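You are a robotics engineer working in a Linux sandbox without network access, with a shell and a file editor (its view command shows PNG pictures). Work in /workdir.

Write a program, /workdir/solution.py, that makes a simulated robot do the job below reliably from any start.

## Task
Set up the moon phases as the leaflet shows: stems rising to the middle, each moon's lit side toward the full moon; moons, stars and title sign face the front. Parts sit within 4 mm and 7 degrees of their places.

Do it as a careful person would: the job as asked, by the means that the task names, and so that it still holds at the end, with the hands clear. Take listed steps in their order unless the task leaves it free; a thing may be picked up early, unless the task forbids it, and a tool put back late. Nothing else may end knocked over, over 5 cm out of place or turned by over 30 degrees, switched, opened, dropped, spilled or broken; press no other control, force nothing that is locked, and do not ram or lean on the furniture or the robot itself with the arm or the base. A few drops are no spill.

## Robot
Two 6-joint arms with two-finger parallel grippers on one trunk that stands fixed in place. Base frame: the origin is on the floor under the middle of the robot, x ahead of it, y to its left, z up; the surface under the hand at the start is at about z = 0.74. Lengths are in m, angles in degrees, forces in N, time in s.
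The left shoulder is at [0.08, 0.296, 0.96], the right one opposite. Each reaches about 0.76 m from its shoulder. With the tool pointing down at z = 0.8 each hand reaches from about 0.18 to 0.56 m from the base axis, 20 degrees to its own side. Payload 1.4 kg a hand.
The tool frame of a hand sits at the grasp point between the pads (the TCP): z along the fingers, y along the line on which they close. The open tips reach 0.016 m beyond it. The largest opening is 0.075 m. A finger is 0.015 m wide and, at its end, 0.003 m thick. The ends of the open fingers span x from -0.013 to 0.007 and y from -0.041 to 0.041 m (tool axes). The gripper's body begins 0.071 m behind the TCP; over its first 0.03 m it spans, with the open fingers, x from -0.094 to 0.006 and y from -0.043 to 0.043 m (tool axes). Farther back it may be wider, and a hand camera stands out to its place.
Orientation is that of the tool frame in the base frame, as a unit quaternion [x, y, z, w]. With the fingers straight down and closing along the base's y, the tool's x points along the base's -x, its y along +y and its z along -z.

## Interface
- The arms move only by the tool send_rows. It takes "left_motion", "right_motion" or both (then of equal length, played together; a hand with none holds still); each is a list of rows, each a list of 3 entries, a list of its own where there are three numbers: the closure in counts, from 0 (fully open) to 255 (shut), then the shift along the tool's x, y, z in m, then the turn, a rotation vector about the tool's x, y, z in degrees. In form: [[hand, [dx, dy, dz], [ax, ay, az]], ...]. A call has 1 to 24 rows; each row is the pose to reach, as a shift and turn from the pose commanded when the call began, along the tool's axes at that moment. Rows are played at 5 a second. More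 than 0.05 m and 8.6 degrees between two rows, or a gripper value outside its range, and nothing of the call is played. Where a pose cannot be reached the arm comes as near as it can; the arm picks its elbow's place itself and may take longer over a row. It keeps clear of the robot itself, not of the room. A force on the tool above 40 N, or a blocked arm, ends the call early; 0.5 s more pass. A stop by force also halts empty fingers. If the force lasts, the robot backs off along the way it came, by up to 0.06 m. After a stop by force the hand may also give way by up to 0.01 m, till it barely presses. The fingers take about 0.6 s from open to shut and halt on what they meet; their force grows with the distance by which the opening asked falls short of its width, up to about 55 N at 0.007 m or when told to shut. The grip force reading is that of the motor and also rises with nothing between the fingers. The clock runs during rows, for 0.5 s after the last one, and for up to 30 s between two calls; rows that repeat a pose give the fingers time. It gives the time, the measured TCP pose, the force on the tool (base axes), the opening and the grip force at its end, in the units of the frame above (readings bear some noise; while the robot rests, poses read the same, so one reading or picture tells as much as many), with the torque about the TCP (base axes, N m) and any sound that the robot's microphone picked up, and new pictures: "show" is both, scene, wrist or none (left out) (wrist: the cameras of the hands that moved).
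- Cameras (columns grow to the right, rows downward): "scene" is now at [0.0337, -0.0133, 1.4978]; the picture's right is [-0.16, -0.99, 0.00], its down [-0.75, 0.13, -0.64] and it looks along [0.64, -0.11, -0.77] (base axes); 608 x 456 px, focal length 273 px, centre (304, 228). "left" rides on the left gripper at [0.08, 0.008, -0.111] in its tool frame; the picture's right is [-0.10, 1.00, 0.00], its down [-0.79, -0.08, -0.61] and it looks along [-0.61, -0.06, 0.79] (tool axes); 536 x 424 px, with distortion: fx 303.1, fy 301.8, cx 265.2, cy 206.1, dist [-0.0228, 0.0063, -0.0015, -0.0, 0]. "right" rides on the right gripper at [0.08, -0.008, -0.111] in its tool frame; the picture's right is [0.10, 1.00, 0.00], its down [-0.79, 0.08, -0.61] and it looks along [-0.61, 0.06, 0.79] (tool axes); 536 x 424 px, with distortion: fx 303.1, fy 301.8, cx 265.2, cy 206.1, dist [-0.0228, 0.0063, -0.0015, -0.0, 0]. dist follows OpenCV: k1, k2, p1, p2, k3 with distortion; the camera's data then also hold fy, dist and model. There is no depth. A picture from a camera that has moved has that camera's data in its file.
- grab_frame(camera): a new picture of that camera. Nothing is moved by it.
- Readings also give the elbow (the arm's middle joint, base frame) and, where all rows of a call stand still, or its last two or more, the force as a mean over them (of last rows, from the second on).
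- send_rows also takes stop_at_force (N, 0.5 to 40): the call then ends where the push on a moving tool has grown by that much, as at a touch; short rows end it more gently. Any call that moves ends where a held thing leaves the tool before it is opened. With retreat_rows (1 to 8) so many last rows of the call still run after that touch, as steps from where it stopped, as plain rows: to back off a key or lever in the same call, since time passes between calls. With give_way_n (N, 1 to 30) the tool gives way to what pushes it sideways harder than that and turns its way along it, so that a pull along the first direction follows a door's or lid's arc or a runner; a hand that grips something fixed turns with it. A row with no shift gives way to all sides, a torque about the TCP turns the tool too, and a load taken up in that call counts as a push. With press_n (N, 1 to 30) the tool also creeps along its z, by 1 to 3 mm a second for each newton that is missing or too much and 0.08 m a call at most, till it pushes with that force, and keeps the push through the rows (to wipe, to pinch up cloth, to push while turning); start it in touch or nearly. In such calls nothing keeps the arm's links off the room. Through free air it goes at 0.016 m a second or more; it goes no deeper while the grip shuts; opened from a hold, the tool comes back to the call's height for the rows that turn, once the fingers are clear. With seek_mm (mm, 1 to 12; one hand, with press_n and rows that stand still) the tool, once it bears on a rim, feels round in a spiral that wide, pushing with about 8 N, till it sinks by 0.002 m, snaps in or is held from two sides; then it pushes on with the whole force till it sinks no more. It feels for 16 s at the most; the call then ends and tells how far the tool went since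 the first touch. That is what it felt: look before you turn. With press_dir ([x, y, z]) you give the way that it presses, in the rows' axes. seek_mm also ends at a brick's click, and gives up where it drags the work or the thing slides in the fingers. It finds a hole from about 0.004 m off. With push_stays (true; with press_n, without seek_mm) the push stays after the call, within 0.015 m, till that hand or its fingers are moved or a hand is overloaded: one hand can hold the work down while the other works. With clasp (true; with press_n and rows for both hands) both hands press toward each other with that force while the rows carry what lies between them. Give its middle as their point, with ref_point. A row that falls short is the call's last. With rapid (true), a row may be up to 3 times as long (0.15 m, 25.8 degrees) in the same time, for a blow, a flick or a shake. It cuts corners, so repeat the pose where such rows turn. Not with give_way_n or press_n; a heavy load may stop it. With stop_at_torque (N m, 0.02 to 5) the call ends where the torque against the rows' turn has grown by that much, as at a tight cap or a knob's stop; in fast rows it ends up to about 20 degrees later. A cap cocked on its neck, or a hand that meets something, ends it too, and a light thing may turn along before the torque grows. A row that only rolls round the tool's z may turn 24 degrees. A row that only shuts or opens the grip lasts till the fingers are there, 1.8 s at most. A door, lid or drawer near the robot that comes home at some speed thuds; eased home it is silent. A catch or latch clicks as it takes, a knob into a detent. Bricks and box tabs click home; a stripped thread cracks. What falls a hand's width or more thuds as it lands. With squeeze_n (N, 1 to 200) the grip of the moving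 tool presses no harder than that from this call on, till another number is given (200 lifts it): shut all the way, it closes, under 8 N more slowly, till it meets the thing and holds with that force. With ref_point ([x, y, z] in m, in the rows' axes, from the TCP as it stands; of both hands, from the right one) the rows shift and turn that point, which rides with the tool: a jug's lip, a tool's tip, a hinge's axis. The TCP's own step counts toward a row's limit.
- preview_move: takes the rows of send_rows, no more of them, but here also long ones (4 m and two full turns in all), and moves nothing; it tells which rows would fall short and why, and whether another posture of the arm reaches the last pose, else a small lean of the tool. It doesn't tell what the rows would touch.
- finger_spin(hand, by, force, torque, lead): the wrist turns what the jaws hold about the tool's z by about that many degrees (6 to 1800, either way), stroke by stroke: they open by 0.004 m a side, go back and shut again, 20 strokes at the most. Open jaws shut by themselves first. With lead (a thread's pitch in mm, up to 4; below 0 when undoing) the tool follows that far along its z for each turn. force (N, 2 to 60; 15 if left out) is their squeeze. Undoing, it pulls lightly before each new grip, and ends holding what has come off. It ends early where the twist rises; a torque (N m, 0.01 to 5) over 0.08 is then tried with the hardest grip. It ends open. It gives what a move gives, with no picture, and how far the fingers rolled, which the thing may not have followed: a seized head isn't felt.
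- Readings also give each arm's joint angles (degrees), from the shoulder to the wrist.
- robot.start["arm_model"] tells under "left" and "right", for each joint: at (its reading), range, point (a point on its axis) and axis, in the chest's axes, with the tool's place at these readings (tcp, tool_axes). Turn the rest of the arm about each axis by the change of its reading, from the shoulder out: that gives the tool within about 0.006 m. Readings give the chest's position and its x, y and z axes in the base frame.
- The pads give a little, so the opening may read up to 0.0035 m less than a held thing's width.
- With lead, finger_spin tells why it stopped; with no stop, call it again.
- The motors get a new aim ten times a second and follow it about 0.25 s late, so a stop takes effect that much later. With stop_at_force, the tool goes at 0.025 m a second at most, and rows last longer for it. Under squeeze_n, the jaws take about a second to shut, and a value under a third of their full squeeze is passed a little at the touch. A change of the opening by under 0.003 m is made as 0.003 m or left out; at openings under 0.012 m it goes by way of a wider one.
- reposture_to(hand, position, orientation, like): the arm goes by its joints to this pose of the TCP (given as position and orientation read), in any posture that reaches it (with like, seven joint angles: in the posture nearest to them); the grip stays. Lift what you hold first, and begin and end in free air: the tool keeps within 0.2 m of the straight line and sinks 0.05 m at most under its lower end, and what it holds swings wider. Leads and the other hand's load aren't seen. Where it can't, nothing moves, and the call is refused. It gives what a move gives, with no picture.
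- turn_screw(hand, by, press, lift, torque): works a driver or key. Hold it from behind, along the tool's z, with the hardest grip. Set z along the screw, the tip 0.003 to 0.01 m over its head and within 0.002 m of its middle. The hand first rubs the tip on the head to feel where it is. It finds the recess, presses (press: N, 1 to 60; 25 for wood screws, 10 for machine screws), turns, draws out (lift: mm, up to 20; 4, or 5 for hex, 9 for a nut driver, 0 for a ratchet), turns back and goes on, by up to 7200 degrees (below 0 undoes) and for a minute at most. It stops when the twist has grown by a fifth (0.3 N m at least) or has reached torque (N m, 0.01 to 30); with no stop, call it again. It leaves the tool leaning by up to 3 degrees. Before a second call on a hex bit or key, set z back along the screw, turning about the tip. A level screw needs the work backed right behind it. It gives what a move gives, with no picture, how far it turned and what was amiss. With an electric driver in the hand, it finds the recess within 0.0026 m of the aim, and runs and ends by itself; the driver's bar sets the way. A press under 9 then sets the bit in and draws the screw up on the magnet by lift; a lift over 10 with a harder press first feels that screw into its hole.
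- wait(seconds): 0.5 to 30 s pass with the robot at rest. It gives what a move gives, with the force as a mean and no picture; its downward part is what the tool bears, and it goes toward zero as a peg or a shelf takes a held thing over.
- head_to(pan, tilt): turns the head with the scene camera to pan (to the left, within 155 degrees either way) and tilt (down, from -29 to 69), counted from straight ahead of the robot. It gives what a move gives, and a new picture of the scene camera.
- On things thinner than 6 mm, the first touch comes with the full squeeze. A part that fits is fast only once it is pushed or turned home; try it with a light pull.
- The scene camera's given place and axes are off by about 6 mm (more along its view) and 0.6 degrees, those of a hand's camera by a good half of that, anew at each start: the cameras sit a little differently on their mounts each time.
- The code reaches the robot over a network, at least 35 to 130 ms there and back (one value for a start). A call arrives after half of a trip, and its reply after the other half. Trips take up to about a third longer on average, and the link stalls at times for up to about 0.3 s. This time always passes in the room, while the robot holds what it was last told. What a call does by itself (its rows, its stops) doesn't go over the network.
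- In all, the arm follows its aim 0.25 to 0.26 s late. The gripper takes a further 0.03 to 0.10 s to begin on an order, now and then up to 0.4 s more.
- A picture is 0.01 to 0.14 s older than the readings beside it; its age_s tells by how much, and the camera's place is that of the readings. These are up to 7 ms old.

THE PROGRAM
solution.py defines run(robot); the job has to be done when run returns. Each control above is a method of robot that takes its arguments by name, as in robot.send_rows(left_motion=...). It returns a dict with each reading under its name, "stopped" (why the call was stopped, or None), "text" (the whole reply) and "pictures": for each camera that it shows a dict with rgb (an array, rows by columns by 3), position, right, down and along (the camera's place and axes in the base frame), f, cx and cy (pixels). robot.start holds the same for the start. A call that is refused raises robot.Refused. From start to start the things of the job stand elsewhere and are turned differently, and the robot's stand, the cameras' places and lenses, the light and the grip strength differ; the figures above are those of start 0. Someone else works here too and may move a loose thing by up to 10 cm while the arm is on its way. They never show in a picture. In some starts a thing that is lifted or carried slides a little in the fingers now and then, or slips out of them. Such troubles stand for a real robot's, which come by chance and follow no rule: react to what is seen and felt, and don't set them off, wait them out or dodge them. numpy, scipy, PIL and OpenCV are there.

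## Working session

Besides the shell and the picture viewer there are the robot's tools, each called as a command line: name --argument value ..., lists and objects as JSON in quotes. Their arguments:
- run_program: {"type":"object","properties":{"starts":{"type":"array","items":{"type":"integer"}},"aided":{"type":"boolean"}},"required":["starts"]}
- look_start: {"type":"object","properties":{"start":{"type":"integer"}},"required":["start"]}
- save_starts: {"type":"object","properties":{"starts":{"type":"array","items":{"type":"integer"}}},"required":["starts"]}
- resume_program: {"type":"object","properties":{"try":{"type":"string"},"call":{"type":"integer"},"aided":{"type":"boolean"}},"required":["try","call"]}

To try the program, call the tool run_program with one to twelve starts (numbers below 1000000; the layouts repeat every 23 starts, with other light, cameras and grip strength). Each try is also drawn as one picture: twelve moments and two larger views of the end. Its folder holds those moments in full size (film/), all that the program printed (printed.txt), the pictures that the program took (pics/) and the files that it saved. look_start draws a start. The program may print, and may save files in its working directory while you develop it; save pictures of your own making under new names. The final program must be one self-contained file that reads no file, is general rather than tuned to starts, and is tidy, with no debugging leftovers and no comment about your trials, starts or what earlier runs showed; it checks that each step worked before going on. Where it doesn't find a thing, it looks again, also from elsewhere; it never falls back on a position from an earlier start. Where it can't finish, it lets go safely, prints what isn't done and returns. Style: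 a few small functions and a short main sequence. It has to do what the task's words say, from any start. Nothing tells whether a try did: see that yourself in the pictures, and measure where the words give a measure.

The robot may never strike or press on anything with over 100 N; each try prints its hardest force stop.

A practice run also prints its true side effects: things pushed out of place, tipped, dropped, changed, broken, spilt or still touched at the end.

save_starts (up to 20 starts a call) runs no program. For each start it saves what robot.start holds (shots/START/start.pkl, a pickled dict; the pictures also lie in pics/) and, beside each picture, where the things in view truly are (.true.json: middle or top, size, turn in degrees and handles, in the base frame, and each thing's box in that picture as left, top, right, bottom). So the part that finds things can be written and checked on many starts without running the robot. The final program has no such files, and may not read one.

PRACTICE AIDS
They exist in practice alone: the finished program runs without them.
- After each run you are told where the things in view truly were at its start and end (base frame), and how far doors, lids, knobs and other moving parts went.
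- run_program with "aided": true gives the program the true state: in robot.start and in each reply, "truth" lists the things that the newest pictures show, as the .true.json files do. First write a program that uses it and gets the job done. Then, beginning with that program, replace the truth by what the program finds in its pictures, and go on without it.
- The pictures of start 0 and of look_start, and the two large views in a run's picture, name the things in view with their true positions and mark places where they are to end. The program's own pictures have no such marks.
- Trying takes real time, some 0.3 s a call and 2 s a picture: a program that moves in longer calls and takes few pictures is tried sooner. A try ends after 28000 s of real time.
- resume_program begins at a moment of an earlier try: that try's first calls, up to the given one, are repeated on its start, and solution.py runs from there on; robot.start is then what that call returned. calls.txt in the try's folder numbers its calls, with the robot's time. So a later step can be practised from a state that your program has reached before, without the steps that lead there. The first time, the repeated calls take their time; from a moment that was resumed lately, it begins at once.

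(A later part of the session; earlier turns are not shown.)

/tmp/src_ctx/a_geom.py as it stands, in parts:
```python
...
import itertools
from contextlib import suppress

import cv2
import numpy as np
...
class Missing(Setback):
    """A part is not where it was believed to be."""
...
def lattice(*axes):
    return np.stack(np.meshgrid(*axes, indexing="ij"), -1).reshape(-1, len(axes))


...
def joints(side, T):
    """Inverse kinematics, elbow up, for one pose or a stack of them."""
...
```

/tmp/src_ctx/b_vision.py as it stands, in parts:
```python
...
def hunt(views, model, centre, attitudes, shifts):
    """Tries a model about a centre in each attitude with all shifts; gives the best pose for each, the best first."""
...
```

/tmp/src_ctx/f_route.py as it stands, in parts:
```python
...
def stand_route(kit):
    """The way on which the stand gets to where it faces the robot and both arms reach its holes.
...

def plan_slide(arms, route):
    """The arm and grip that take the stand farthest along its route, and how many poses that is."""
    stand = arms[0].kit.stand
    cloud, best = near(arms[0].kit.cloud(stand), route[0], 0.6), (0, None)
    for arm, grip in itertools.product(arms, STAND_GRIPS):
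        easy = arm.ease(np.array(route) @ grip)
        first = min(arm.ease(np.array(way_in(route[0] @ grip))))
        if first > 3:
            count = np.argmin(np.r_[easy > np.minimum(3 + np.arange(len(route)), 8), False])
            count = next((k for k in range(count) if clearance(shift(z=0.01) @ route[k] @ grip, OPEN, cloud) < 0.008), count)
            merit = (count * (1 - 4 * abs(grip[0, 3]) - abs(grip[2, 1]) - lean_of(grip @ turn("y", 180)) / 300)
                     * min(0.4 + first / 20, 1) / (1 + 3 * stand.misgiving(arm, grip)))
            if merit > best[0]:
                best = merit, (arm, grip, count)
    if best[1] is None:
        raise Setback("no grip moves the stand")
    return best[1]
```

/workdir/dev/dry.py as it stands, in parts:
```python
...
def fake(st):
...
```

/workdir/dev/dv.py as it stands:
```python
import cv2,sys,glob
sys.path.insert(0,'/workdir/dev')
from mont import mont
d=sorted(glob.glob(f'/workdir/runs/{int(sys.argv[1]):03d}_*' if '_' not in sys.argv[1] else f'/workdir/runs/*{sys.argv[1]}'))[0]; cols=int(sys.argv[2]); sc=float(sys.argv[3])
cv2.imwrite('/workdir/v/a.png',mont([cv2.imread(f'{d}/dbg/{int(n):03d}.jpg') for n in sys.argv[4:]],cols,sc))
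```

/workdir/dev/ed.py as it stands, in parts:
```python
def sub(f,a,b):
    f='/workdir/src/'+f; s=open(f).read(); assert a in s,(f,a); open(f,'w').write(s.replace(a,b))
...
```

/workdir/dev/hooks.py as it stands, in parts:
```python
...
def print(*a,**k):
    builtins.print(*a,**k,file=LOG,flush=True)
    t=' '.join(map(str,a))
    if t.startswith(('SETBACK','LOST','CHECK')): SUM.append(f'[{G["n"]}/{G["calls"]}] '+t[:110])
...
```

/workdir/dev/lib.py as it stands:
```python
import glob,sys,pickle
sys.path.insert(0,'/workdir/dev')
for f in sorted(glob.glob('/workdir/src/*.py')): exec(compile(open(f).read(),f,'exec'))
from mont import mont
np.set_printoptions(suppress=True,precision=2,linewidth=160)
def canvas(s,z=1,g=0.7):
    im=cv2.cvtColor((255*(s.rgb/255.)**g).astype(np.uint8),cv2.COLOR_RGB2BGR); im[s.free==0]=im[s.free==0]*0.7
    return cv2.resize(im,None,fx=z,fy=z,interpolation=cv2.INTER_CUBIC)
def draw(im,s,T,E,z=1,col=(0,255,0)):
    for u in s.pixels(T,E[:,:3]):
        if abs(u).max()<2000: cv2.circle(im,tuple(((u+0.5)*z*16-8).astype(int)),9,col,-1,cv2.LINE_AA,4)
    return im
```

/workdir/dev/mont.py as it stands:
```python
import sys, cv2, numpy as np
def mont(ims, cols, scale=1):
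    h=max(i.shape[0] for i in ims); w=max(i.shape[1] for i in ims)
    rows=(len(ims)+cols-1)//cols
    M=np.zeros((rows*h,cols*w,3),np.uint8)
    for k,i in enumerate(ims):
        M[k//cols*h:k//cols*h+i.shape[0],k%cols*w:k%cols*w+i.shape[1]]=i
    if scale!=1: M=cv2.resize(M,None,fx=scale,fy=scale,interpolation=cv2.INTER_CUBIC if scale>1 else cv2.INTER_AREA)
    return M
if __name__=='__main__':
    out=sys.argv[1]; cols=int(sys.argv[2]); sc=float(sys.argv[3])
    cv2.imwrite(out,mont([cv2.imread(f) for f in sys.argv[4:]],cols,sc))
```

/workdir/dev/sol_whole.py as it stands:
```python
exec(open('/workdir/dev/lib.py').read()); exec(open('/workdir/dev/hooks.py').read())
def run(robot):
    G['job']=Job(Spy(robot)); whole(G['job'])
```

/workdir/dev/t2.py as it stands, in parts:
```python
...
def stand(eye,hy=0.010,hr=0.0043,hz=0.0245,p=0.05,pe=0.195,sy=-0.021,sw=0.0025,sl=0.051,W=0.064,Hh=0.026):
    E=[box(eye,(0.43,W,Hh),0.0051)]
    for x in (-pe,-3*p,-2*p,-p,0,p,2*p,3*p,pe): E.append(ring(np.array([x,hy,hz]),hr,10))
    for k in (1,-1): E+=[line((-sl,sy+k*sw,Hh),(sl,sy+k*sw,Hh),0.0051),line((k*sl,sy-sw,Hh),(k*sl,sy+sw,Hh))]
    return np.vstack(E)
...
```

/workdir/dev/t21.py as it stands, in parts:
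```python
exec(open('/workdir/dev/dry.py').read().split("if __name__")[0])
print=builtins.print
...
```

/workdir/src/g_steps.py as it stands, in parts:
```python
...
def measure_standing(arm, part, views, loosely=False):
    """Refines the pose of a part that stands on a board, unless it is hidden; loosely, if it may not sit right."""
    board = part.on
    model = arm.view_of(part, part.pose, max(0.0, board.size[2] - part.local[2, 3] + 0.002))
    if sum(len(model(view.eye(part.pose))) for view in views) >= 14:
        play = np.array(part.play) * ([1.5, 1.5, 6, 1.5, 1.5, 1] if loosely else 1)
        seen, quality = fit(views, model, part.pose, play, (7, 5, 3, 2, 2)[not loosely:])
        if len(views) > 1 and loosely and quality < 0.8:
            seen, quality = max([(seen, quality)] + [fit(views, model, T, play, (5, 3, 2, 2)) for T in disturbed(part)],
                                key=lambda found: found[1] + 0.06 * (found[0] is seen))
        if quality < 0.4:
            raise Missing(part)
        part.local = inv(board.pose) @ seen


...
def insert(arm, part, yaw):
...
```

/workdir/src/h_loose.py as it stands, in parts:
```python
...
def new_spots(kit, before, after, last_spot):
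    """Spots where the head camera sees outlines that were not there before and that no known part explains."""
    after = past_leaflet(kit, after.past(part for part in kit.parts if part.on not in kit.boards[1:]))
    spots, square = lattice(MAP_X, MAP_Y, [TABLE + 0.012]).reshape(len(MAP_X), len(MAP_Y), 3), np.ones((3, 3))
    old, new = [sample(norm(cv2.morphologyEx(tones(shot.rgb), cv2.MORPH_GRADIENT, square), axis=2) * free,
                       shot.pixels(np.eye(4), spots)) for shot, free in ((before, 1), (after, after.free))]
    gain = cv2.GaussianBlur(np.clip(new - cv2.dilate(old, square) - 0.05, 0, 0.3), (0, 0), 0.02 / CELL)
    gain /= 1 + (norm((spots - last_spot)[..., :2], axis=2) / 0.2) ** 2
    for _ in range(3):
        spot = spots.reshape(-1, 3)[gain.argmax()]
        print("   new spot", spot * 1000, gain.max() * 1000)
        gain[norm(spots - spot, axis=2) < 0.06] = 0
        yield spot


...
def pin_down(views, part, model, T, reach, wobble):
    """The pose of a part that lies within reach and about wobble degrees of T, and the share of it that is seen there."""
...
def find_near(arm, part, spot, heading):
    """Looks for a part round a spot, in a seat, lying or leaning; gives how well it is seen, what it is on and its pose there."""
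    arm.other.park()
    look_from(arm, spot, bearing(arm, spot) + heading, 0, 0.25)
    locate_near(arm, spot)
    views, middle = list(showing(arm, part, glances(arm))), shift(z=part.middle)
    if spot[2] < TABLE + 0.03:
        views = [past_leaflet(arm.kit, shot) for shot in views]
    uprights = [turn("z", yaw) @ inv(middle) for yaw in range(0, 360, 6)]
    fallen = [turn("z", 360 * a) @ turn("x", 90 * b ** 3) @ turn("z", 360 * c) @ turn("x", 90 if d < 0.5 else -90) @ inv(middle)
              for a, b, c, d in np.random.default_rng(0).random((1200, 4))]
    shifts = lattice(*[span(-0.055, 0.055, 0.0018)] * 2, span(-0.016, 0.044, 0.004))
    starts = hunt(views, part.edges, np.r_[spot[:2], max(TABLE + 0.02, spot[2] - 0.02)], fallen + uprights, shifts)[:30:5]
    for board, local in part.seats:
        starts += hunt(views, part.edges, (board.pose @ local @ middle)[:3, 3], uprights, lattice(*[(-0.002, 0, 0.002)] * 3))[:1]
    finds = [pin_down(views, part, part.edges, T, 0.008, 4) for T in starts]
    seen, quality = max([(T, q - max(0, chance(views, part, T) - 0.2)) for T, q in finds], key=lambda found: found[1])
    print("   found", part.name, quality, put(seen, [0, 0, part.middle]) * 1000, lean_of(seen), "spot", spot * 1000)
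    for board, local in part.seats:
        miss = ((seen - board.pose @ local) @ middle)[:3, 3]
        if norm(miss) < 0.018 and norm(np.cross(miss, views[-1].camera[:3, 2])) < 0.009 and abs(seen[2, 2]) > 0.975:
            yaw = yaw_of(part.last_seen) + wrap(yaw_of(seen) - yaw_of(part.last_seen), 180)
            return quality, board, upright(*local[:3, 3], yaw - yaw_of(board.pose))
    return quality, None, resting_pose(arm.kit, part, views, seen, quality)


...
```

```bash
cd /workdir && python dev/dv.py 065_start234 3 0.5 99 101 103 && cp v/a.png v/b.png && sed -n '320,345p' runs/065_start234/dbg/log.txt | grep -v "merits\| sink\|TRUE.* vs" | sed 's/  */ /g' | cut -c1-110; sed -n 40,56p runs/065_start238/calls.txt | tr '\n' ';'; ls runs/065_start238/film runs/065_start238/pics | head -40 | tr '\n' ' '
```

```text
 [128] r stem rack q 0.81 [ 1.8 -1.1 0.2 0.3 -0.3 0.2]
 found 50 mm stem 0.477124183006536 [ 490.2 -243.14 774.56] 9.440785621174285 spot [ 491.23 -241.44 760. ]
 [132] r stem rack q 1.00 [ 0.4 4.4 0.3 -0.1 0.1 -0.5]
 found 50 mm stem 0.0 [ 530.73 -598.71 812. ] 163.44365455144856 spot [ 475. -617.5 752. ]
 flat 0.0
 [136] l moon rack q 0.94 [ 0.1 -0.3 0.6 0.3 -0.1 0.1]
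 found 50 mm stem 0.00980392156862745 [449.44 611.51 804.71] 147.22990472963212 spot [470. 585. 752.]
 flat 0.0003671937662622203
 [140] r stem rack q 0.85 [ 1.6 -4.7 0. -0.1 -0.1 0.4]
 found 50 mm stem 0.46405228758169936 [ 490.11 -242.78 776.57] 5.175512129373599 spot [ 490.16 -241.55 769. ]
 [144] r stem rack q 0.00 [ 0. 0. 0. 0. -0. 0.]
 found 50 mm stem 0.0 [ 598.45 -638.05 804.73] 115.01734639651222 spot [ 550. -697.5 752. ]
 flat 0.0
 [148] r stem rack q 0.85 [ 0.4 0.1 -0.1 0.1 -0.1 -0. ]
 found 50 mm stem 0.5163398692810458 [ 491.96 -244.05 771.09] 8.845628278121398 spot [ 491.23 -241.44 760. ]
 [152] r stem rack q 0.00 [0. 0. 0. 0. 0. 0.]
 found 50 mm stem 0.0 [ 538. -596.94 812. ] 49.90990310721078 spot [ 475. -617.5 752. ]
 flat 0.0
 [156] l moon rack q 0.80 [ 1.2 -0.1 1.1 -0.5 0.7 0.1]
 found 50 mm stem 0.0 [517. 642.18 806.18] 28.29130858609792 spot [470. 585. 752.]
 flat 0.0
 at rest [ 490.16 -241.55 769. ] 0.0
50 mm stem right 0.008 tilt 30 [-0. 0. 0.04] 40 1.0558025698273883
 [160] r stem rack q 0.77 [-1.9 -0.6 2.2 0.1 0.2 0.1]
 [161] r stem rack q 0.81 [-0.3 0.3 -0.3 -0. 0. 0. ]
 [161] r grasp [-2.7 1.1 28.3 0. -0.8 -0.2]
40 52.9 s send_rows;41 54.7 s send_rows;42 56.5 s send_rows;43 58.0 s send_rows;44 59.5 s send_rows;45 60.3 s send_rows;46 61.8 s send_rows;47 63.4 s send_rows;48 64.2 s send_rows;49 66.2 s send_rows;50 67.4 s send_rows;51 69.0 s send_rows;52 69.2 s preview_move;53 69.4 s preview_move;54 71.5 s preview_move;55 76.2 s send_rows;56 77.6 s send_rows;runs/065_start238/film: 00_0s.png 01_41s.png 02_86s.png 03_123s.png 04_195s.png 05_308s.png 06_486s.png 07_633s.png 08_782s.png 09_919s.png 10_1139s.png 11_1366s.png  runs/065_start238/pics: 000_left.json 000_left.png 000_right.json 000_right.png 000_scene.json 000_scene.png 006_scene.json 006_scene.png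 009_left.json 009_left.png 010_left.json 010_left.png 014_right.json 014_right.png 015_right.json 015_right.png 018_left.json 018_left.png 022_left.json 022_left.png 025_left.json 025_left.png 032_scene.json 032_scene.png 036_right.json 
```

View /workdir/v/b.png

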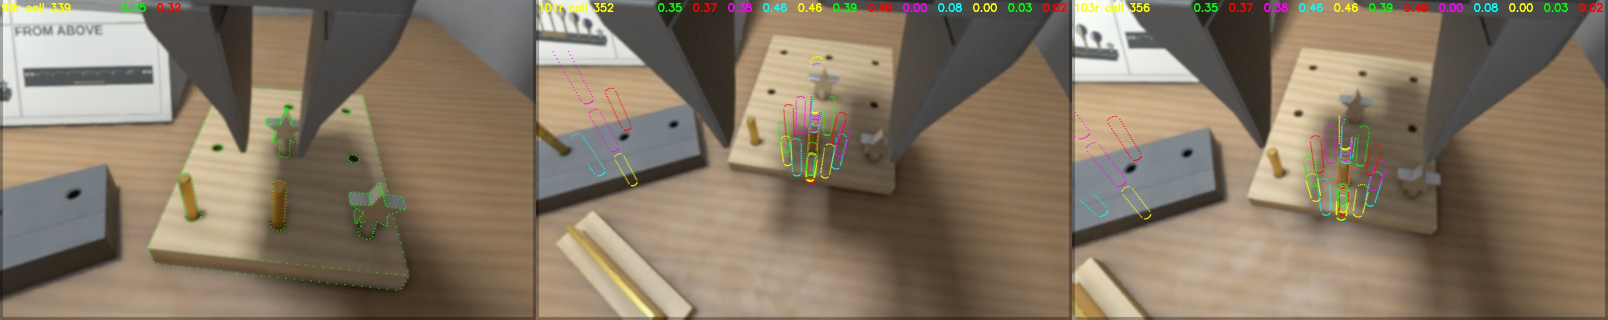

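```bash
cd /workdir && ls runs/065_start238/pics/*scene.png | head -5; python - <<'E'
import cv2,glob,sys
sys.path.insert(0,'dev')
from mont import mont
d='runs/065_start238/'
s=sorted(glob.glob(d+'pics/*scene.png'))
ims=[cv2.imread(s[2]),cv2.imread(d+'film/01_41s.png'),cv2.imread(s[3])]
ims=[cv2.resize(i,(608,456)) for i in ims]
cv2.imwrite('v/a.png',mont(ims,3,0.85))
E
sed -n 20,32p runs/065_start238/dbg/log.txt | grep -n "" | tail -3; grep -c . runs/065_start238/printed.txt
```

```text
runs/065_start238/pics/000_scene.png
runs/065_start238/pics/006_scene.png
runs/065_start238/pics/032_scene.png
runs/065_start238/pics/069_scene.png
runs/065_start238/pics/110_scene.png
11:  [14] l stand q 0.81 [ 0.3 -0.5  0.5  0.1 -0.  -0. ]
12:  [14] l grasp [-0.3 -0.5  0.1  0.3  0.  -0. ]
13:   opening 0.064
2
```

View /workdir/v/a.png

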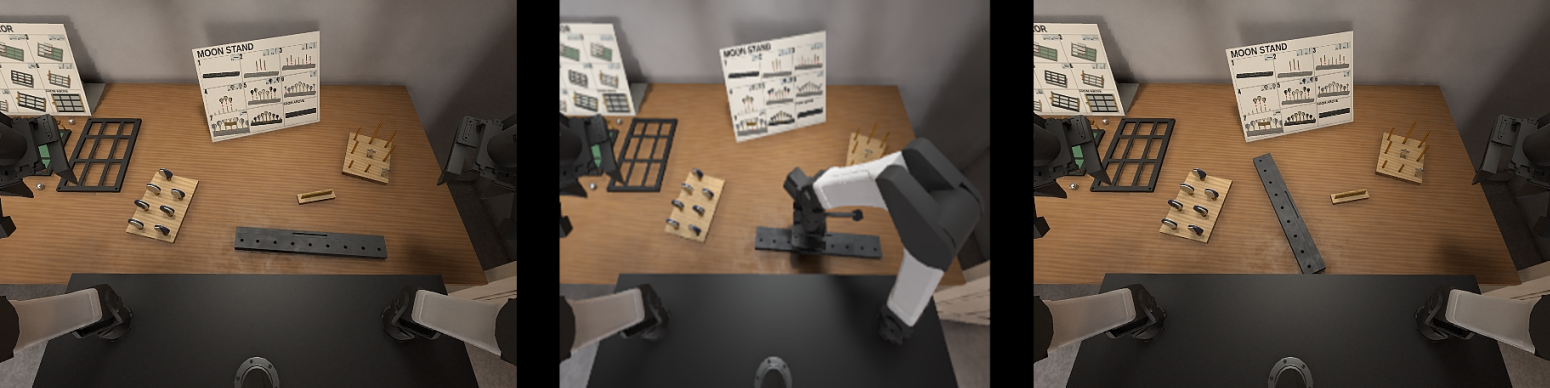

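```bash
cd /workdir && cat > solution.py <<'E'
def run(robot):
    print(robot.start['text'][:900])
    robot.grab_frame(camera='scene'); robot.grab_frame(camera='right')
E
grep -n "JOINT_LOW\|WAY_LOW\|^def tool_pose\|^def joints" -A1 src/a_geom.py | head -20
```

```text
110:JOINT_LOW = np.array([-145, -88, 14, -88, -88, -118])
111-JOINT_HIGH = np.array([145, 118, 165, 88, 88, 118])
112:WAY_LOW = np.array([-99, -35, 18, -84, -84, -114])
113-SIDLE = np.array([2, 0, 0, 0, 2, 2])
--
124:def tool_pose(side, q):
125-    return link_poses(side, q)[3]
--
128:def joints(side, T):
129-    """Inverse kinematics, elbow up, for one pose or a stack of them."""
```

resume_program --try "065_start238" --call 44

```text
start 238: the program ran to its end; ended at 60 s after 2 calls; force stops 1, the hardest at 40 N; side effects: moon base is still touched; picture: runs/066_start238/film.png
truly, at the start (base frame, m): slate stand middle [0.276, -0.151, 0.753], turned 86.0 degrees; shortest stem middle [0.527, -0.365, 0.769], turned 72.0 degrees; crescent moon middle [0.362, 0.266, 0.783], turned -103.0 degrees; short stem middle [0.606, -0.333, 0.78], turned 72.0 degrees; half moon middle [0.491, 0.293, 0.783], turned 77.0 degrees; tall stem middle [0.634, -0.458, 0.791], turned 72.0 degrees; gibbous moon middle [0.319, 0.347, 0.783], turned -103.0 degrees; tallest stem middle [0.651, -0.405, 0.802], turned 72.0 degrees; full moon middle [0.436, 0.321, 0.783], turned -103.0 degrees; tall stem middle [0.572, -0.438, 0.791], turned 72.0 degrees; gibbous moon middle [0.418, 0.243, 0.783], turned 77.0 degrees; short stem middle [0.668, -0.353, 0.78], turned 72.0 degrees; half moon middle [0.301, 0.269, 0.783], turned 77.0 degrees; shortest stem middle [0.544, -0.313, 0.769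], turned 72.0 degrees; crescent moon middle [0.38, 0.344, 0.783], turned -103.0 degrees; star pin middle [0.511, -0.418, 0.772], turned -108.0 degrees
truly, at the end (base frame, m): slate stand middle [0.383, 0.014, 0.753], turned 24.0 degrees; shortest stem middle [0.527, -0.365, 0.769], turned 72.0 degrees; crescent moon middle [0.362, 0.266, 0.783], turned -103.0 degrees; short stem middle [0.606, -0.333, 0.78], turned 72.0 degrees; half moon middle [0.491, 0.293, 0.783], turned 77.0 degrees; tall stem middle [0.634, -0.458, 0.791], turned 72.0 degrees; gibbous moon middle [0.319, 0.347, 0.783], turned -103.0 degrees; tallest stem middle [0.651, -0.405, 0.802], turned 72.0 degrees; full moon middle [0.436, 0.321, 0.783], turned -103.0 degrees; tall stem middle [0.572, -0.438, 0.791], turned 72.0 degrees; gibbous moon middle [0.418, 0.243, 0.783], turned 77.0 degrees; short stem middle [0.668, -0.353, 0.78], turned 72.0 degrees; half moon middle [0.301, 0.269, 0.783], turned 77.0 degrees; shortest stem middle [0.544, -0.313, 0.769], turned 72.0 degrees; crescent moon middle [0.38, 0.344, 0.783], turned -103.0 degrees; star pin middle [0.511, -0.418, 0.772], turned -108.0 degrees
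clock: 59.5
left_position: [0.2739, 0.3788, 1.0724]
left_orientation: [-0.21, 0.964, 0.018, 0.163]
left_ft_force: [-0.3, -0.3, 0.7]
left_moment: [0.0, -0.03, 0.02]
left_finger_gap: 0.075
left_finger_force: 0.0
left_joint angles: [-21.6, -13.4, 0.0, 94.5, 80.0, 89.0, 3.2]
left_elbow: [0.0222, 0.2851, 1.2169]
right_position: [0.4043, 0.0459, 0.7811]
right_orientation: [-0.187, 0.982, 0.007, -0.008]
right_ft_force: [1.3, 1.8, 0.2]
right_moment: [0.18, -0.29, 0.07]
right_finger_gap: 0.0645
right_finger_force: 58.1
right_joint angles: [42.8, 77.5, 0.0, 25.6, 77.3, 88.8, 21.2]
right_elbow: [0.264, -0.111, 1.0171]
right joints allow a turn about the tool's z of: [90.0, -40.0]
chest position: [-0.0, -0.0001, 0.9601]
chest axes: [[1.0, 0.0, 0.0001], [0.0, 1.0, 0.0], [-0.0001, 0.0, 1.0]]
head pan, tilt: [0.0, 60.1]
stops so far: 1, the hardest at 40 N
stopped in row 5 (right hand): the force on th
```

```bash
cd /workdir && cat dev/dry.py dev/dryall.sh; grep -n -B3 -A12 "SETBACK (unseen" runs/065_start234/dbg/log.txt | grep -v "TRUE" | sed 's/np.float64//g; s/array//g; s/  */ /g' | cut -c1-120
```

```text
exec(open('/workdir/dev/lib.py').read()); exec(open('/workdir/dev/hooks.py').read())
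import types,json,time
OUT=[]
def print(*a,**k):
    t=' '.join(map(str,a))
    if VERB or t.startswith(('SETBACK','LOST','!')) or t.startswith('   tight') and min(float(t.split()[5]),float(t.split()[9])-0.015)<0.008 and a[2]<-0.006: OUT.append(t[:160])
VERB=os.environ.get('V'); Job.set_part=_set_part
Arm.log=lambda *a:None
def play(self,aims,gap=None,**o):
    self.gap=self.gap if gap is None else min(gap,OPEN)
    self.opening=self.gap if self.gap>0 else G['width']
    for T in aims:
        if norm(between(T,tool_pose(self.side,joints(self.side,T))))>1e-3 or self.ease(T)<-1 and joints(self.side,T)[2]>29 or joints(self.side,T)[2]<20: raise Setback(f'{self.name} out of reach {joints(self.side,T).round()} '+'<'.join(sys._getframe(i).f_code.co_name for i in range(1,5)))
        self.aim=self.read=T
    G['rows']+=len(aims)
Arm.can_play=lambda *a:True; Arm.play=play; Arm.locate=lambda *a,**k:None
measure_standing=lambda *a,**k:None; measure_held=lambda *a,**k:True
_grasp=grasp
def grasp(arm,part,grip,width,*a,**k):
    G['width']=width; G['grasps']+=1; G['part']=part.name; return _grasp(arm,part,grip,width,*a,**k)
def slot_in(arm,sign,yaw,attempt):
    arm.glide(arm.kit.stand.pose@sign.place@turn('x',sign.lean)@inv(sign.local)); return True
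_watch=watch
def watch(arm,spot,*a):
    _watch(arm,spot,*a); cam=[(x.pose@x.mount)[:3,3]-spot for x in (arm,arm.other)]
    ang=abs(wrap(np.degrees(np.arctan2(cam[0][1],cam[0][0])-np.arctan2(cam[1][1],cam[1][0])))); ob=arm.obstacles()
    b,c=blindness(arm,arm.pose,spot,ob),arm.room(arm.pose,OPEN,ob)
    print('!' if not 30<ang<150 or b>0.5 or c<0.015 else ' ','watch',G['part'],arm.name,'angle %.0f dist %.2f blind %.1f clear %.3f ease %.0f'%(ang,norm(cam[0]),b,c,arm.ease(arm.pose)))
_pt,_pw=plan_transfer,plan_twist
def plan_transfer(arms,part):
    r=_pt(arms,part)
    arm,g,w,y=r; k=arm.kit; c=near(k.cloud(part,part.stem),k.stand.pose@part.place); m,y2=place_options(arm,part,g,w,c)
    A,B=part.pose@turn('z',y)@g,k.stand.pose@part.place@turn('z',y2)@turn('x',part.lean)@g; cl=[min(clearance(T,w+SPARE,cc) for T in way_in(P))*1000 for P,cc in ((A,k.cloud(part)),(B,c))]; es=[arm.ease(P) for P in (A,B)]
    print('!' if min(es)<5 or min(cl)<2 else ' ','transfer',part.name,part.place[0,3],arm.name[0],w,'tilt %.0f'%lean_of(g@turn('y',180)),'merit %.2f'%arms[0].merit,'ease',np.round(es),'clear',np.round(cl),'blind %.1f'%blindness(arm,shift(z=part.depth+0.004)@B,put(k.stand.pose@part.place,[0,0,part.depth-0.004]),c),'yaw',y2)
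    return r
def plan_twist(arms,part,angle):
    r=_pw(arms,part,angle)
    if arms[0].merit<-0.5: print('! twist',part.name,part.place[0,3],'%.2f'%arms[0].merit)
    return r
def fake(st):
    o=pickle.load(open(f'/workdir/shots/{st}/start.pkl','rb')); j=Job(types.SimpleNamespace(start=o)); k=j.kit; G['job']=j
    map_table(k,Shot(o['pictures']['scene']))
    f=sorted(glob.glob(f'/workdir/runs/0[12]*_start{st}/dbg/001.pkl'))
    if f and st!=10:
        for g in f[::-1]:
            try: old=restore(g).kit
            except Exception: continue
            if all(p.on is not old.stand for p in old.parts):
                for a,b in zip(old.boards[1:]+[old.leaflet],k.boards[1:]+[k.leaflet]): b.local=a.local; b.points=a.points
                break
    T=json.load(open(f'/workdir/shots/{st}/pics/000_scene.true.json')); T=T if isinstance(T,list) else T['things']
    s=[t for t in T if t['name']=='slate stand'][0]; k.stand.local=upright(*s['centre'][:2],TABLE,s['yaw'])
    ms=[t for t in T if 'moon' in t['name'] and 'rack' not in t['name']]
    for m in k.moons:
        c=[t for t in ms if t['name']==m.name]
        if c: ms.remove(c[0]); m.on,m.local=k.moon_rack,inv(k.moon_rack.pose)@upright(*c[0]['centre'][:2],TABLE+0.014,c[0]['yaw'])
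    G['job']=j; j.survey=lambda:[a.park() for a in j.arms]
    return j
if __name__=='__main__':
  for st in map(int,sys.argv[1:]):
    t0=time.time(); OUT.clear(); G.update(rows=0,grasps=0); j=fake(st); k=j.kit
    j.survey(); route,gain=stand_route(k)
    if gain>1.5: k.stand.local=route[-1]
    for p in k.stems+[k.moons[int(i)] for i in os.environ.get('O','0123456')]+k.stars+[k.sign]:
        if not p.known: continue
        try: j.set_part(p)
        except Setback as e:
            print('SETBACK',p.name,p.place[0,3],e); p.on,p.local=k.stand,p.place
    builtins.print(f'== {st} stand {k.stand.pose[:2,3]} {yaw_of(k.stand.pose):.0f} gain {gain:.1f} grasps {G["grasps"]} rows {G["rows"]} t {time.time()-t0:.0f}',*OUT,sep='\n',flush=True)
cd /workdir; export OMP_NUM_THREADS=1 OPENBLAS_NUM_THREADS=1
a=(); b=(); i=0; for s in "$@"; do if (( i++ % 2 )); then b+=($s); else a+=($s); fi; done
python dev/dry.py ${a[@]} > /tmp/d1.txt 2>&1 & python dev/dry.py ${b[@]} > /tmp/d2.txt 2>&1; wait; cat /tmp/d1.txt /tmp/d2.txt
883- merits [(([31., 79., 80., 96.]), (15.0)), (([35., 84., 75., 93.]), (13.0))] [-0.07 -0.02 -0.81]
884- [348] r hand [0.39 0.84 0.66] 79.0 [-0.1 -0. 0.1 0. -0. 0. ]
886:SETBACK (unseen in align)
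887- [349] r stand q 0.70 [ 0.1 -0.2 -0.2 0.1 0. 0. ]
888- [350] l stand q 0.83 [-0.4 0.7 -0.6 0.1 -0. -0.1]
889- merits [(([ 40., 71., 99., 114.]), (38.0)), (([ 43., 78., 96., 114.]), (34.0))] [-0.32 -0.06 0.13]
890- [350] r hand [0.57 0.87 0.67] 71.0 [ 0.2 0. -0.3 -0.2 0. -0.1]
892- [350] r align [-0.5 0.3 11.8 0.2 1.4 0.3]
893- [351] r stand q 0.70 [-0.2 0.3 -0.1 -0.1 0. -0.1]
894- [352] l stand q 0.82 [ 0.2 0.1 0.2 0.1 0. -0. ]
895- merits [(([ 52., 81., 84., 100.]), (36.0))] [ 0. -0. 0.]
896- [352] r hand [0.64 0.84 0.67] 81.0 [-0.2 -0.1 0.2 0.1 -0. 0.1]
898- [352] r align [-0.1 0. 1.1 0.1 -0.3 -0.1]
```

```bash
cd /workdir && cat > /tmp/e7.py <<'E'
exec(open('/workdir/dev/ed.py').read())
sub('g_steps.py','''        if quality < 0.4:
            raise Missing(part)
        part.local = inv(board.pose) @ seen''','''        if quality < (0.4 if loosely or part.stem else 0.27):
            raise Missing(part)
        part.local = inv(board.pose) @ seen''')
sub('h_loose.py','''    gain /= 1 + (norm((spots - last_spot)[..., :2], axis=2) / 0.2) ** 2
''','''    gain *= (abs(MAP_Y) < 0.55) / (1 + (norm((spots - last_spot)[..., :2], axis=2) / 0.2) ** 2)
''')
sub('h_loose.py','''    for board, local in part.seats:
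        starts += hunt(views, part.edges, (board.pose @ local @ middle)[:3, 3], uprights, lattice(*[(-0.002, 0, 0.002)] * 3))[:1]
    finds = [pin_down(views, part, part.edges, T, 0.008, 4) for T in starts]
''','''    finds = [pin_down(views, part, part.edges, T, 0.008, 4) for T in starts]
    for board, local in part.seats:
        model = partial(part.edges, low=max(0, board.size[2] - local[2, 3]))
        start = hunt(views, model, (board.pose @ local @ middle)[:3, 3], uprights, lattice(*[(-0.002, 0, 0.002)] * 3))[0]
        finds.append(pin_down(views, part, model, start, 0.008, 4))
''')
sub('a_geom.py','from contextlib import suppress\n','from contextlib import suppress\nfrom functools import partial\n')
E
python /tmp/e7.py; cat > dev/t27.py <<'E'
exec(open('/workdir/dev/dry.py').read().split("if __name__")[0])
import inspect
src=open('/workdir/src/f_route.py').read(); src=src[src.index('def plan_slide'):]
for st in map(int,sys.argv[1:]):
    line=[]
    for thr in (8,11):
        exec(src.replace('len(route)), 8)',f'len(route)), {thr})'))
        j=fake(st); k=j.kit; out=[]
        for _ in range(6):
            route,gain=stand_route(k)
            if gain<1.5 or len(route)<3: break
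            try: arm,grip,count=plan_slide(j.arms,route)
            except Setback: out.append('FAIL'); break
            e=joints(arm.side,np.array(route[:count])@grip)[:,2]
            out.append(f'{arm.name[0]}{count}/{len(route)} e{e[0]:.0f}/{e[min(4,count-1):].min():.0f}'); k.stand.local=route[count-1]
        line.append(' '.join(out))
    builtins.print(st,' | '.join(line),flush=True)
E
export OMP_NUM_THREADS=1; python dev/t27.py 0 1 2 3 4 5 6 7 8 9 10 11 > /tmp/a1 2>&1 & python dev/t27.py 12 13 14 15 16 17 18 19 20 21 22 > /tmp/a2 2>&1; wait; cat /tmp/a1 /tmp/a2
```

```text
Traceback (most recent call last):
  File "/workdir/dev/t27.py", line 8, in <module>
    j=fake(st); k=j.kit; out=[]
  File "<string>", line 41, in fake
  File "/workdir/src/i_job.py", line 7, in __init__
    self.robot, self.kit, self.head_error, self.first_sight = robot, Kit(), np.zeros(3), None
                                                                     ~~~^^
  File "/workdir/src/c_things.py", line 176, in __init__
    slot = [line((-0.0505, SLOT_Y + y, STAND_TOP), (0.0505, SLOT_Y + y, STAND_TOP), 0.005) for y in (-0.0023, 0.0023)]
            ~~~~^^^^^^^^^^^^^^^^^^^^^^^^^^^^^^^^^^^^^^^^^^^^^^^^^^^^^^^^^^^^^^^^^^^^^^^^^^
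TypeError: 'list' object is not callable
Traceback (most recent call last):
  File "/workdir/dev/t27.py", line 8, in <module>
    j=fake(st); k=j.kit; out=[]
  File "<string>", line 41, in fake
  File "/workdir/src/i_job.py", line 7, in __init__
    self.robot, self.kit, self.head_error, self.first_sight = robot, Kit(), np.zeros(3), None
                                                                     ~~~^^
  File "/workdir/src/c_things.py", line 176, in __init__
    slot = [line((-0.0505, SLOT_Y + y, STAND_TOP), (0.0505, SLOT_Y + y, STAND_TOP), 0.005) for y in (-0.0023, 0.0023)]
            ~~~~^^^^^^^^^^^^^^^^^^^^^^^^^^^^^^^^^^^^^^^^^^^^^^^^^^^^^^^^^^^^^^^^^^^^^^^^^^
TypeError: 'list' object is not callable
```

```bash
cd /workdir && sed -i 's/\bline\b/rowsout/g' dev/t27.py; export OMP_NUM_THREADS=1; python dev/t27.py 0 1 2 3 4 5 6 7 8 9 10 11 > /tmp/a1 2>&1 & python dev/t27.py 12 13 14 15 16 17 18 19 20 21 22 > /tmp/a2 2>&1; wait; cat /tmp/a1 /tmp/a2
```

```text
0 r7/7 e55/71 | r7/7 e55/71
1 r10/10 e63/80 | r10/10 e63/80
2 r4/4 e64/78 | r4/4 e64/78
3 l10/10 e53/89 | l10/10 e53/89
4 l6/6 e56/70 | l6/6 e56/70
5 l13/13 e98/69 | l13/13 e98/69
6 l8/8 e55/85 | l8/8 e55/85
7 l38/38 e103/45 | l38/38 e116/62
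8 r29/40 e129/66 l12/12 e109/61 | r29/40 e129/66 l12/12 e109/61
9 l14/14 e120/77 | l14/14 e120/77
10 r4/4 e58/77 | r4/4 e58/77
11 r10/10 e59/59 | r10/10 e59/59
12 r18/49 e43/44 l32/32 e72/45 | r16/49 e43/53 l34/34 e66/65
13 l45/49 e84/85 l5/5 e88/83 | l44/49 e84/85 l6/6 e89/83
14 l5/5 e64/83 | l5/5 e64/83
15 l27/38 e52/48 r12/12 e67/93 | l26/38 e52/55 r13/13 e62/86
16 l20/42 e118/46 r23/23 e92/86 | l20/42 e123/63 r23/23 e92/86
17 l8/8 e119/98 | l8/8 e119/98
18 l6/6 e60/84 | l6/6 e60/84
19 l25/25 e60/68 | l25/25 e60/68
20 l28/28 e76/72 | l28/28 e76/72
21 r8/8 e60/82 | r8/8 e60/82
22 l9/9 e64/79 | l9/9 e64/79
```

```bash
cd /workdir && sed -i 's/np.minimum(3 + np.arange(len(route)), 8)/np.minimum(3 + np.arange(len(route)), 11)/' src/f_route.py && python dev/build.py && cp solution.py dev/final_v2.py && cp dev/sol_whole.py solution.py && cat > dev/sm.sh <<'E'
for r in /workdir/runs/$1_start*; do echo "$(basename $r): $(grep CHECK $r/dbg/log.txt | sed "s/ moon//g; s/yaw //g; s/tilt /t/g; s/'//g; s/star 3[89][0-9.]*mm[^,]*,//; s/title sign unseen//" | cut -c1-200) ends=$(grep -c ' ends ' $r/dbg/log.txt) parts=$(grep -c ^PART $r/dbg/log.txt) minq=$(grep -o ' q 0\.[0-9]*' $r/dbg/log.txt | sort | head -1)"; done
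E
```

```text
unused in edges {'low'}
undefined set() unused names set()
unused attrs set()
2184 lines; longest 143
```

run_program --starts '[237,242,243,245,246,247]' --aided true

```text
start 237: the program ran to its end; ended at 1605 s after 1178 calls; force stops 0; side effects: none; picture: runs/067_start237/film.png
truly, at the start (base frame, m): slate stand middle [0.404, 0.044, 0.753], turned -21.0 degrees; shortest stem middle [0.473, -0.42, 0.769], turned 111.0 degrees; crescent moon middle [0.323, 0.264, 0.783], turned -81.0 degrees; short stem middle [0.515, -0.346, 0.78], turned 111.0 degrees; half moon middle [0.434, 0.336, 0.783], turned 99.0 degrees; tall stem middle [0.614, -0.426, 0.791], turned 111.0 degrees; gibbous moon middle [0.24, 0.315, 0.783], turned -23.0 degrees; tallest stem middle [0.595, -0.374, 0.802], turned 111.0 degrees; full moon middle [0.372, 0.342, 0.783], turned -81.0 degrees; tall stem middle [0.553, -0.449, 0.791], turned 111.0 degrees; gibbous moon middle [0.384, 0.263, 0.783], turned 99.0 degrees; short stem middle [0.575, -0.323, 0.78], turned 111.0 degrees; half moon middle [0.265, 0.246, 0.783], turned 99.0 degrees; shortest stem middle [0.454, -0.369, 0.769], turned 111.0 degrees; crescent moon middle [0.311, 0.343, 0.783], turned -81.0 degrees; star pin middle [0.492, -0.472, 0.772], turned -69.0 degrees
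truly, at the end (base frame, m): slate stand middle [0.346, -0.054, 0.753], turned -87.0 degrees; shortest stem middle [0.364, -0.203, 0.773], turned 131.0 degrees; crescent moon middle [0.349, 0.095, 0.815], turned -86.0 degrees; short stem middle [0.361, -0.153, 0.784], turned 143.0 degrees; half moon middle [0.351, 0.045, 0.837], turned -86.0 degrees; gibbous moon middle [0.353, -0.005, 0.859], turned -86.0 degrees; tallest stem middle [0.356, -0.053, 0.806], turned 173.0 degrees; full moon middle [0.357, -0.053, 0.88], turned -86.0 degrees; gibbous moon middle [0.359, -0.103, 0.858], turned 93.0 degrees; half moon middle [0.361, -0.152, 0.837], turned 94.0 degrees; crescent moon middle [0.364, -0.2, 0.815], turned 92.0 degrees; star pin middle [0.366, -0.248, 0.776], turned 92.0 degrees; star pin middle [0.347, 0.141, 0.776], turned 93.0 degrees; title sign middle [0.324, -0.055, 0.772], turned -87.0 degrees; moon rack middle [0.347, 0.303, 0.752], turned -81.0 degrees; stem rack middle [0.535, -0.396, 0.749], turned -70.0 degrees
[11/53] SETBACK left arm: a pose is out of reach
[161/533] SETBACK the gibbous moon is not where it was
[182/593] SETBACK the gibbous moon is not where it was
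[199/648] SETBACK the gibbous moon is not where it was
[356/1176] CHECK ['gibbous moon 1.5mm yaw 1 tilt 4', 'half moon 1.4mm yaw 1 tilt 3', 'half moon 1.4mm yaw 1 tilt 4', 'cre

start 242: the program ran to its end; ended at 1490 s after 1064 calls; force stops 0; side effects: none; picture: runs/067_start242/film.png
truly, at the start (base frame, m): slate stand middle [0.565, -0.044, 0.753], turned 89.0 degrees; shortest stem middle [0.361, -0.404, 0.769], turned 100.0 degrees; crescent moon middle [0.329, 0.261, 0.783], turned -87.0 degrees; short stem middle [0.415, -0.338, 0.78], turned 100.0 degrees; half moon middle [0.446, 0.322, 0.783], turned 93.0 degrees; tall stem middle [0.499, -0.435, 0.791], turned 100.0 degrees; gibbous moon middle [0.265, 0.328, 0.783], turned -87.0 degrees; tallest stem middle [0.489, -0.381, 0.802], turned 100.0 degrees; full moon middle [0.385, 0.334, 0.783], turned -87.0 degrees; tall stem middle [0.435, -0.447, 0.791], turned 100.0 degrees; gibbous moon middle [0.389, 0.254, 0.783], turned 93.0 degrees; short stem middle [0.479, -0.327, 0.78], turned 100.0 degrees; half moon middle [0.269, 0.248, 0.783], turned 93.0 degrees; shortest stem middle [0.351, -0.35, 0.769], turned 100.0 degrees; crescent moon middle [0.325, 0.341, 0.783], turned -87.0 degrees; star pin middle [0.371, -0.458, 0.772], turned -80.0 degrees
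truly, at the end (base frame, m): slate stand middle [0.429, -0.024, 0.753], turned -79.0 degrees; shortest stem middle [0.467, -0.17, 0.773], turned 132.0 degrees; crescent moon middle [0.466, -0.168, 0.815], turned 101.0 degrees; short stem middle [0.457, -0.12, 0.784], turned 134.0 degrees; half moon middle [0.457, -0.119, 0.837], turned 101.0 degrees; gibbous moon middle [0.448, -0.071, 0.858], turned 101.0 degrees; tallest stem middle [0.439, -0.022, 0.806], turned 151.0 degrees; full moon middle [0.439, -0.023, 0.88], turned 101.0 degrees; gibbous moon middle [0.43, 0.026, 0.858], turned -79.0 degrees; half moon middle [0.42, 0.074, 0.837], turned -79.0 degrees; shortest stem middle [0.412, 0.125, 0.773], turned 163.0 degrees; crescent moon middle [0.411, 0.123, 0.815], turned -78.0 degrees; star pin middle [0.475, -0.214, 0.776], turned 100.0 degrees; star pin middle [0.403, 0.169, 0.776], turned -79.0 degrees; title sign middle [0.409, -0.028, 0.772], turned -79.0 degrees; moon rack middle [0.355, 0.297, 0.752], turned -87.0 degrees
[310/1062] CHECK ['half moon 1.5mm yaw 0 tilt 4', 'half moon 2.1mm yaw 0 tilt 4', 'crescent moon 2.0mm yaw 0 tilt 4', 'cr

start 243: the program ran to its end; ended at 1562 s after 1139 calls; force stops 0; side effects: none; picture: runs/067_start243/film.png
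truly, at the start (base frame, m): slate stand middle [0.236, -0.057, 0.753], turned 106.0 degrees; shortest stem middle [0.401, -0.342, 0.769], turned 115.0 degrees; crescent moon middle [0.43, 0.314, 0.783], turned -109.0 degrees; short stem middle [0.436, -0.265, 0.78], turned 115.0 degrees; half moon middle [0.562, 0.328, 0.783], turned 71.0 degrees; tall stem middle [0.542, -0.337, 0.791], turned 115.0 degrees; gibbous moon middle [0.386, 0.389, 0.783], turned 78.0 degrees; tallest stem middle [0.519, -0.287, 0.802], turned 115.0 degrees; full moon middle [0.509, 0.361, 0.783], turned -109.0 degrees; tall stem middle [0.483, -0.364, 0.791], turned 115.0 degrees; gibbous moon middle [0.484, 0.286, 0.783], turned 71.0 degrees; short stem middle [0.495, -0.237, 0.78], turned 115.0 degrees; half moon middle [0.38, 0.31, 0.783], turned 102.0 degrees; shortest stem middle [0.378, -0.293, 0.769], turned 115.0 degrees; crescent moon middle [0.456, 0.39, 0.783], turned -109.0 degrees; star pin middle [0.424, -0.392, 0.772], turned -65.0 degrees
truly, at the end (base frame, m): slate stand middle [0.339, 0.009, 0.753], turned -88.0 degrees; crescent moon middle [0.346, 0.157, 0.815], turned -88.0 degrees; half moon middle [0.352, -0.089, 0.837], turned 91.0 degrees; gibbous moon middle [0.348, 0.059, 0.858], turned -88.0 degrees; tallest stem middle [0.349, 0.01, 0.806], turned 162.0 degrees; full moon middle [0.349, 0.01, 0.88], turned 92.0 degrees; gibbous moon middle [0.351, -0.04, 0.858], turned 91.0 degrees; half moon middle [0.346, 0.108, 0.837], turned -88.0 degrees; crescent moon middle [0.353, -0.139, 0.815], turned 91.0 degrees; star pin middle [0.355, -0.185, 0.776], turned 92.0 degrees; star pin middle [0.344, 0.204, 0.776], turned 90.0 degrees; title sign middle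 [0.317, 0.009, 0.772], turned -88.0 degrees; stem rack middle [0.461, -0.314, 0.749], turned -65.0 degrees; moon rack middle [0.469, 0.338, 0.752], turned -109.0 degrees
[327/1137] CHECK ['half moon 1.7mm yaw -1 tilt 4', 'half moon 1.4mm yaw 0 tilt 3', 'crescent moon 2.0mm yaw -1 tilt 3', '

start 245: the program ran to its end; ended at 2773 s after 1934 calls; force stops 1, the hardest at 45 N; side effects: none; picture: runs/067_start245/film.png
truly, at the start (base frame, m): slate stand middle [0.522, -0.041, 0.753], turned 103.0 degrees; shortest stem middle [0.428, -0.392, 0.769], turned 87.0 degrees; crescent moon middle [0.474, 0.272, 0.783], turned -97.0 degrees; short stem middle [0.496, -0.341, 0.78], turned 87.0 degrees; half moon middle [0.6, 0.312, 0.783], turned 83.0 degrees; tall stem middle [0.554, -0.455, 0.791], turned 87.0 degrees; gibbous moon middle [0.423, 0.348, 0.783], turned -97.0 degrees; tallest stem middle [0.557, -0.4, 0.802], turned 87.0 degrees; full moon middle [0.542, 0.334, 0.783], turned -97.0 degrees; tall stem middle [0.489, -0.451, 0.791], turned 87.0 degrees; gibbous moon middle [0.533, 0.255, 0.783], turned 83.0 degrees; short stem middle [0.561, -0.345, 0.78], turned 87.0 degrees; half moon middle [0.413, 0.269, 0.783], turned 83.0 degrees; shortest stem middle [0.431, -0.337, 0.769], turned 87.0 degrees; crescent moon middle [0.484, 0.351, 0.783], turned -97.0 degrees; star pin middle [0.424, -0.447, 0.772], turned -93.0 degrees
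truly, at the end (base frame, m): slate stand middle [0.391, -0.014, 0.753], turned -78.0 degrees; shortest stem middle [0.432, -0.158, 0.773], turned 92.0 degrees; crescent moon middle [0.431, -0.157, 0.815], turned 102.0 degrees; short stem middle [0.422, -0.109, 0.784], turned -154.0 degrees; half moon middle [0.421, -0.108, 0.837], turned 102.0 degrees; gibbous moon middle [0.411, -0.06, 0.858], turned 102.0 degrees; tallest stem middle [0.401, -0.012, 0.806], turned 141.0 degrees; full moon middle [0.401, -0.012, 0.88], turned -78.0 degrees; gibbous moon middle [0.39, 0.037, 0.858], turned -78.0 degrees; half moon middle [0.381, 0.085, 0.837], turned -78.0 degrees; crescent moon middle [0.371, 0.133, 0.815], turned -77.0 degrees; star pin middle [0.441, -0.202, 0.776], turned 102.0 degrees; star pin middle [0.361, 0.179, 0.776], turned -77.0 degrees; title sign middle [0.371, -0.018, 0.772], turned -78.0 degrees; stem rack middle [0.493, -0.396, 0.749], turned -94.0 degrees; slotted block middle [0.293, -0.123, 0.747], turned -97.0 degrees
[143/558] SETBACK something is in the left hand's way
[145/573] SETBACK the full moon is not where it was
[156/621] SETBACK something is in the left hand's way
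[159/647] SETBACK something is in the left hand's way
[163/681] SETBACK left arm: stopped in row 4 (left hand): the force on the tool passed its limit at 45 N (the readings a
[166/699] SETBACK the gibbous moon is not where it was
[284/1087] SETBACK the crescent moon is not where it was
[371/1406] SETBACK the star does not go in
[435/1644] SETBACK the right hand does not get to the star
[448/1691] SETBACK the left hand does not get to the title sign
[453/1717] SETBACK the left hand does not get to the title sign
[505/1932] CHECK ['half moon 1.8mm yaw 0 tilt 4', 'half moon 1.3mm yaw 0 tilt 3', 'crescent moon 1.9mm yaw 0 tilt 3', 'cr

start 246: the program ran to its end; ended at 5661 s after 3122 calls; force stops 0; side effects: none; picture: runs/067_start246/film.png
truly, at the start (base frame, m): slate stand middle [0.336, 0.068, 0.753], turned 84.0 degrees; shortest stem middle [0.514, -0.356, 0.769], turned 89.0 degrees; crescent moon middle [0.546, 0.237, 0.783], turned -57.0 degrees; short stem middle [0.579, -0.302, 0.78], turned 89.0 degrees; half moon middle [0.616, 0.348, 0.783], turned 123.0 degrees; tall stem middle [0.643, -0.412, 0.791], turned 89.0 degrees; gibbous moon middle [0.437, 0.27, 0.783], turned 23.0 degrees; tallest stem middle [0.644, -0.357, 0.802], turned 89.0 degrees; full moon middle [0.558, 0.328, 0.783], turned -57.0 degrees; tall stem middle [0.578, -0.412, 0.791], turned 89.0 degrees; gibbous moon middle [0.601, 0.261, 0.783], turned 123.0 degrees; short stem middle [0.644, -0.302, 0.78], turned 89.0 degrees; half moon middle [0.501, 0.196, 0.783], turned 123.0 degrees; shortest stem middle [0.514, -0.301, 0.769], turned 89.0 degrees; crescent moon middle [0.502, 0.304, 0.783], turned -57.0 degrees; star pin middle [0.513, -0.411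, 0.772], turned -91.0 degrees
truly, at the end (base frame, m): slate stand middle [0.355, -0.041, 0.753], turned -93.0 degrees; crescent moon middle [0.357, -0.19, 0.815], turned 87.0 degrees; half moon middle [0.36, -0.138, 0.837], turned 86.0 degrees; gibbous moon middle [0.362, -0.091, 0.858], turned 87.0 degrees; tallest stem middle [0.364, -0.041, 0.806], turned 138.0 degrees; full moon middle [0.365, -0.041, 0.88], turned -92.0 degrees; gibbous moon middle [0.367, 0.009, 0.858], turned -93.0 degrees; half moon middle [0.37, 0.057, 0.837], turned -92.0 degrees; crescent moon middle [0.372, 0.107, 0.815], turned -92.0 degrees; star pin middle [0.355, -0.236, 0.776], turned 85.0 degrees; star pin middle [0.375, 0.154, 0.776], turned 87.0 degrees; title sign middle [0.421, 0.085, 0.742], turned -78.0 degrees; stem rack middle [0.579, -0.357, 0.749], turned -91.0 degrees
[712/2232] SETBACK the title sign is not where it was
[734/2302] SETBACK the title sign is not where it was
[770/2398] SETBACK the title sign is not where it was
[812/2527] SETBACK the title sign is not where it was
[832/2582] SETBACK the title sign is not where it was
[896/2744] SETBACK the title sign is not where it was
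[934/2854] SETBACK the title sign is not where it was
[972/2965] SETBACK the title sign is not where it was
[994/3036] SETBACK the title sign is not where it was
[1010/3086] SETBACK the title sign is not where it was
[1014/3118] CHECK ['half moon 3.4mm yaw -1 tilt 4', 'half moon 1.4mm yaw 1 tilt 3', 'crescent moon 1.5mm yaw 1 tilt 3', 't
[1014/3122] LOST undone ['title sign']

start 247: the program ran to its end; ended at 1500 s after 1158 calls; force stops 0; side effects: none; picture: runs/067_start247/film.png
truly, at the start (base frame, m): slate stand middle [0.284, 0.096, 0.753], turned -96.0 degrees; shortest stem middle [0.472, -0.322, 0.769], turned 85.0 degrees; crescent moon middle [0.439, 0.317, 0.783], turned -90.0 degrees; short stem middle [0.541, -0.272, 0.78], turned 85.0 degrees; half moon middle [0.556, 0.393, 0.783], turned 2.0 degrees; tall stem middle [0.597, -0.387, 0.791], turned 85.0 degrees; gibbous moon middle [0.366, 0.399, 0.783], turned 19.0 degrees; tallest stem middle [0.601, -0.332, 0.802], turned 85.0 degrees; full moon middle [0.498, 0.387, 0.783], turned -90.0 degrees; tall stem middle [0.532, -0.382, 0.791], turned 85.0 degrees; gibbous moon middle [0.499, 0.307, 0.783], turned 90.0 degrees; short stem middle [0.606, -0.278, 0.78], turned 85.0 degrees; half moon middle [0.379, 0.306, 0.783], turned 90.0 degrees; shortest stem middle [0.476, -0.267, 0.769], turned 85.0 degrees; crescent moon middle [0.429, 0.384, 0.783], turned 8.0 degrees; star pin middle [0.467, -0.376, 0.772], turned -95.0 degrees
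truly, at the end (base frame, m): slate stand middle [0.311, 0.036, 0.753], turned -90.0 degrees; crescent moon middle [0.321, 0.184, 0.815], turned -87.0 degrees; half moon middle [0.321, 0.134, 0.837], turned -89.0 degrees; gibbous moon middle [0.321, 0.086, 0.858], turned -90.0 degrees; full moon middle [0.321, 0.035, 0.88], turned -92.0 degrees; gibbous moon middle [0.32, -0.013, 0.859], turned 90.0 degrees; half moon middle [0.321, -0.061, 0.837], turned 95.0 degrees; crescent moon middle [0.318, -0.112, 0.815], turned 89.0 degrees; star pin middle [0.32, -0.159, 0.776], turned -91.0 degrees; star pin middle [0.322, 0.231, 0.776], turned 89.0 degrees; title sign middle [0.289, 0.035, 0.772], turned -90.0 degrees; moon rack middle [0.468, 0.352, 0.752], turned -90.0 degrees; stem rack middle [0.538, -0.328, 0.749], turned -94.0 degrees; slotted block middle [0.376, -0.114, 0.747], turned -97.0 degrees
[305/1041] SETBACK lit side wrong crescent moon
[321/1095] SETBACK lit side wrong crescent moon
[337/1156] CHECK ['gibbous moon 1.4mm yaw 0 tilt 3', 'half moon 3.0mm yaw 5 tilt 5', 'half moon 2.0mm yaw 1 tilt 4', 'cre
[337/1158] LOST undone ['half moon']
```

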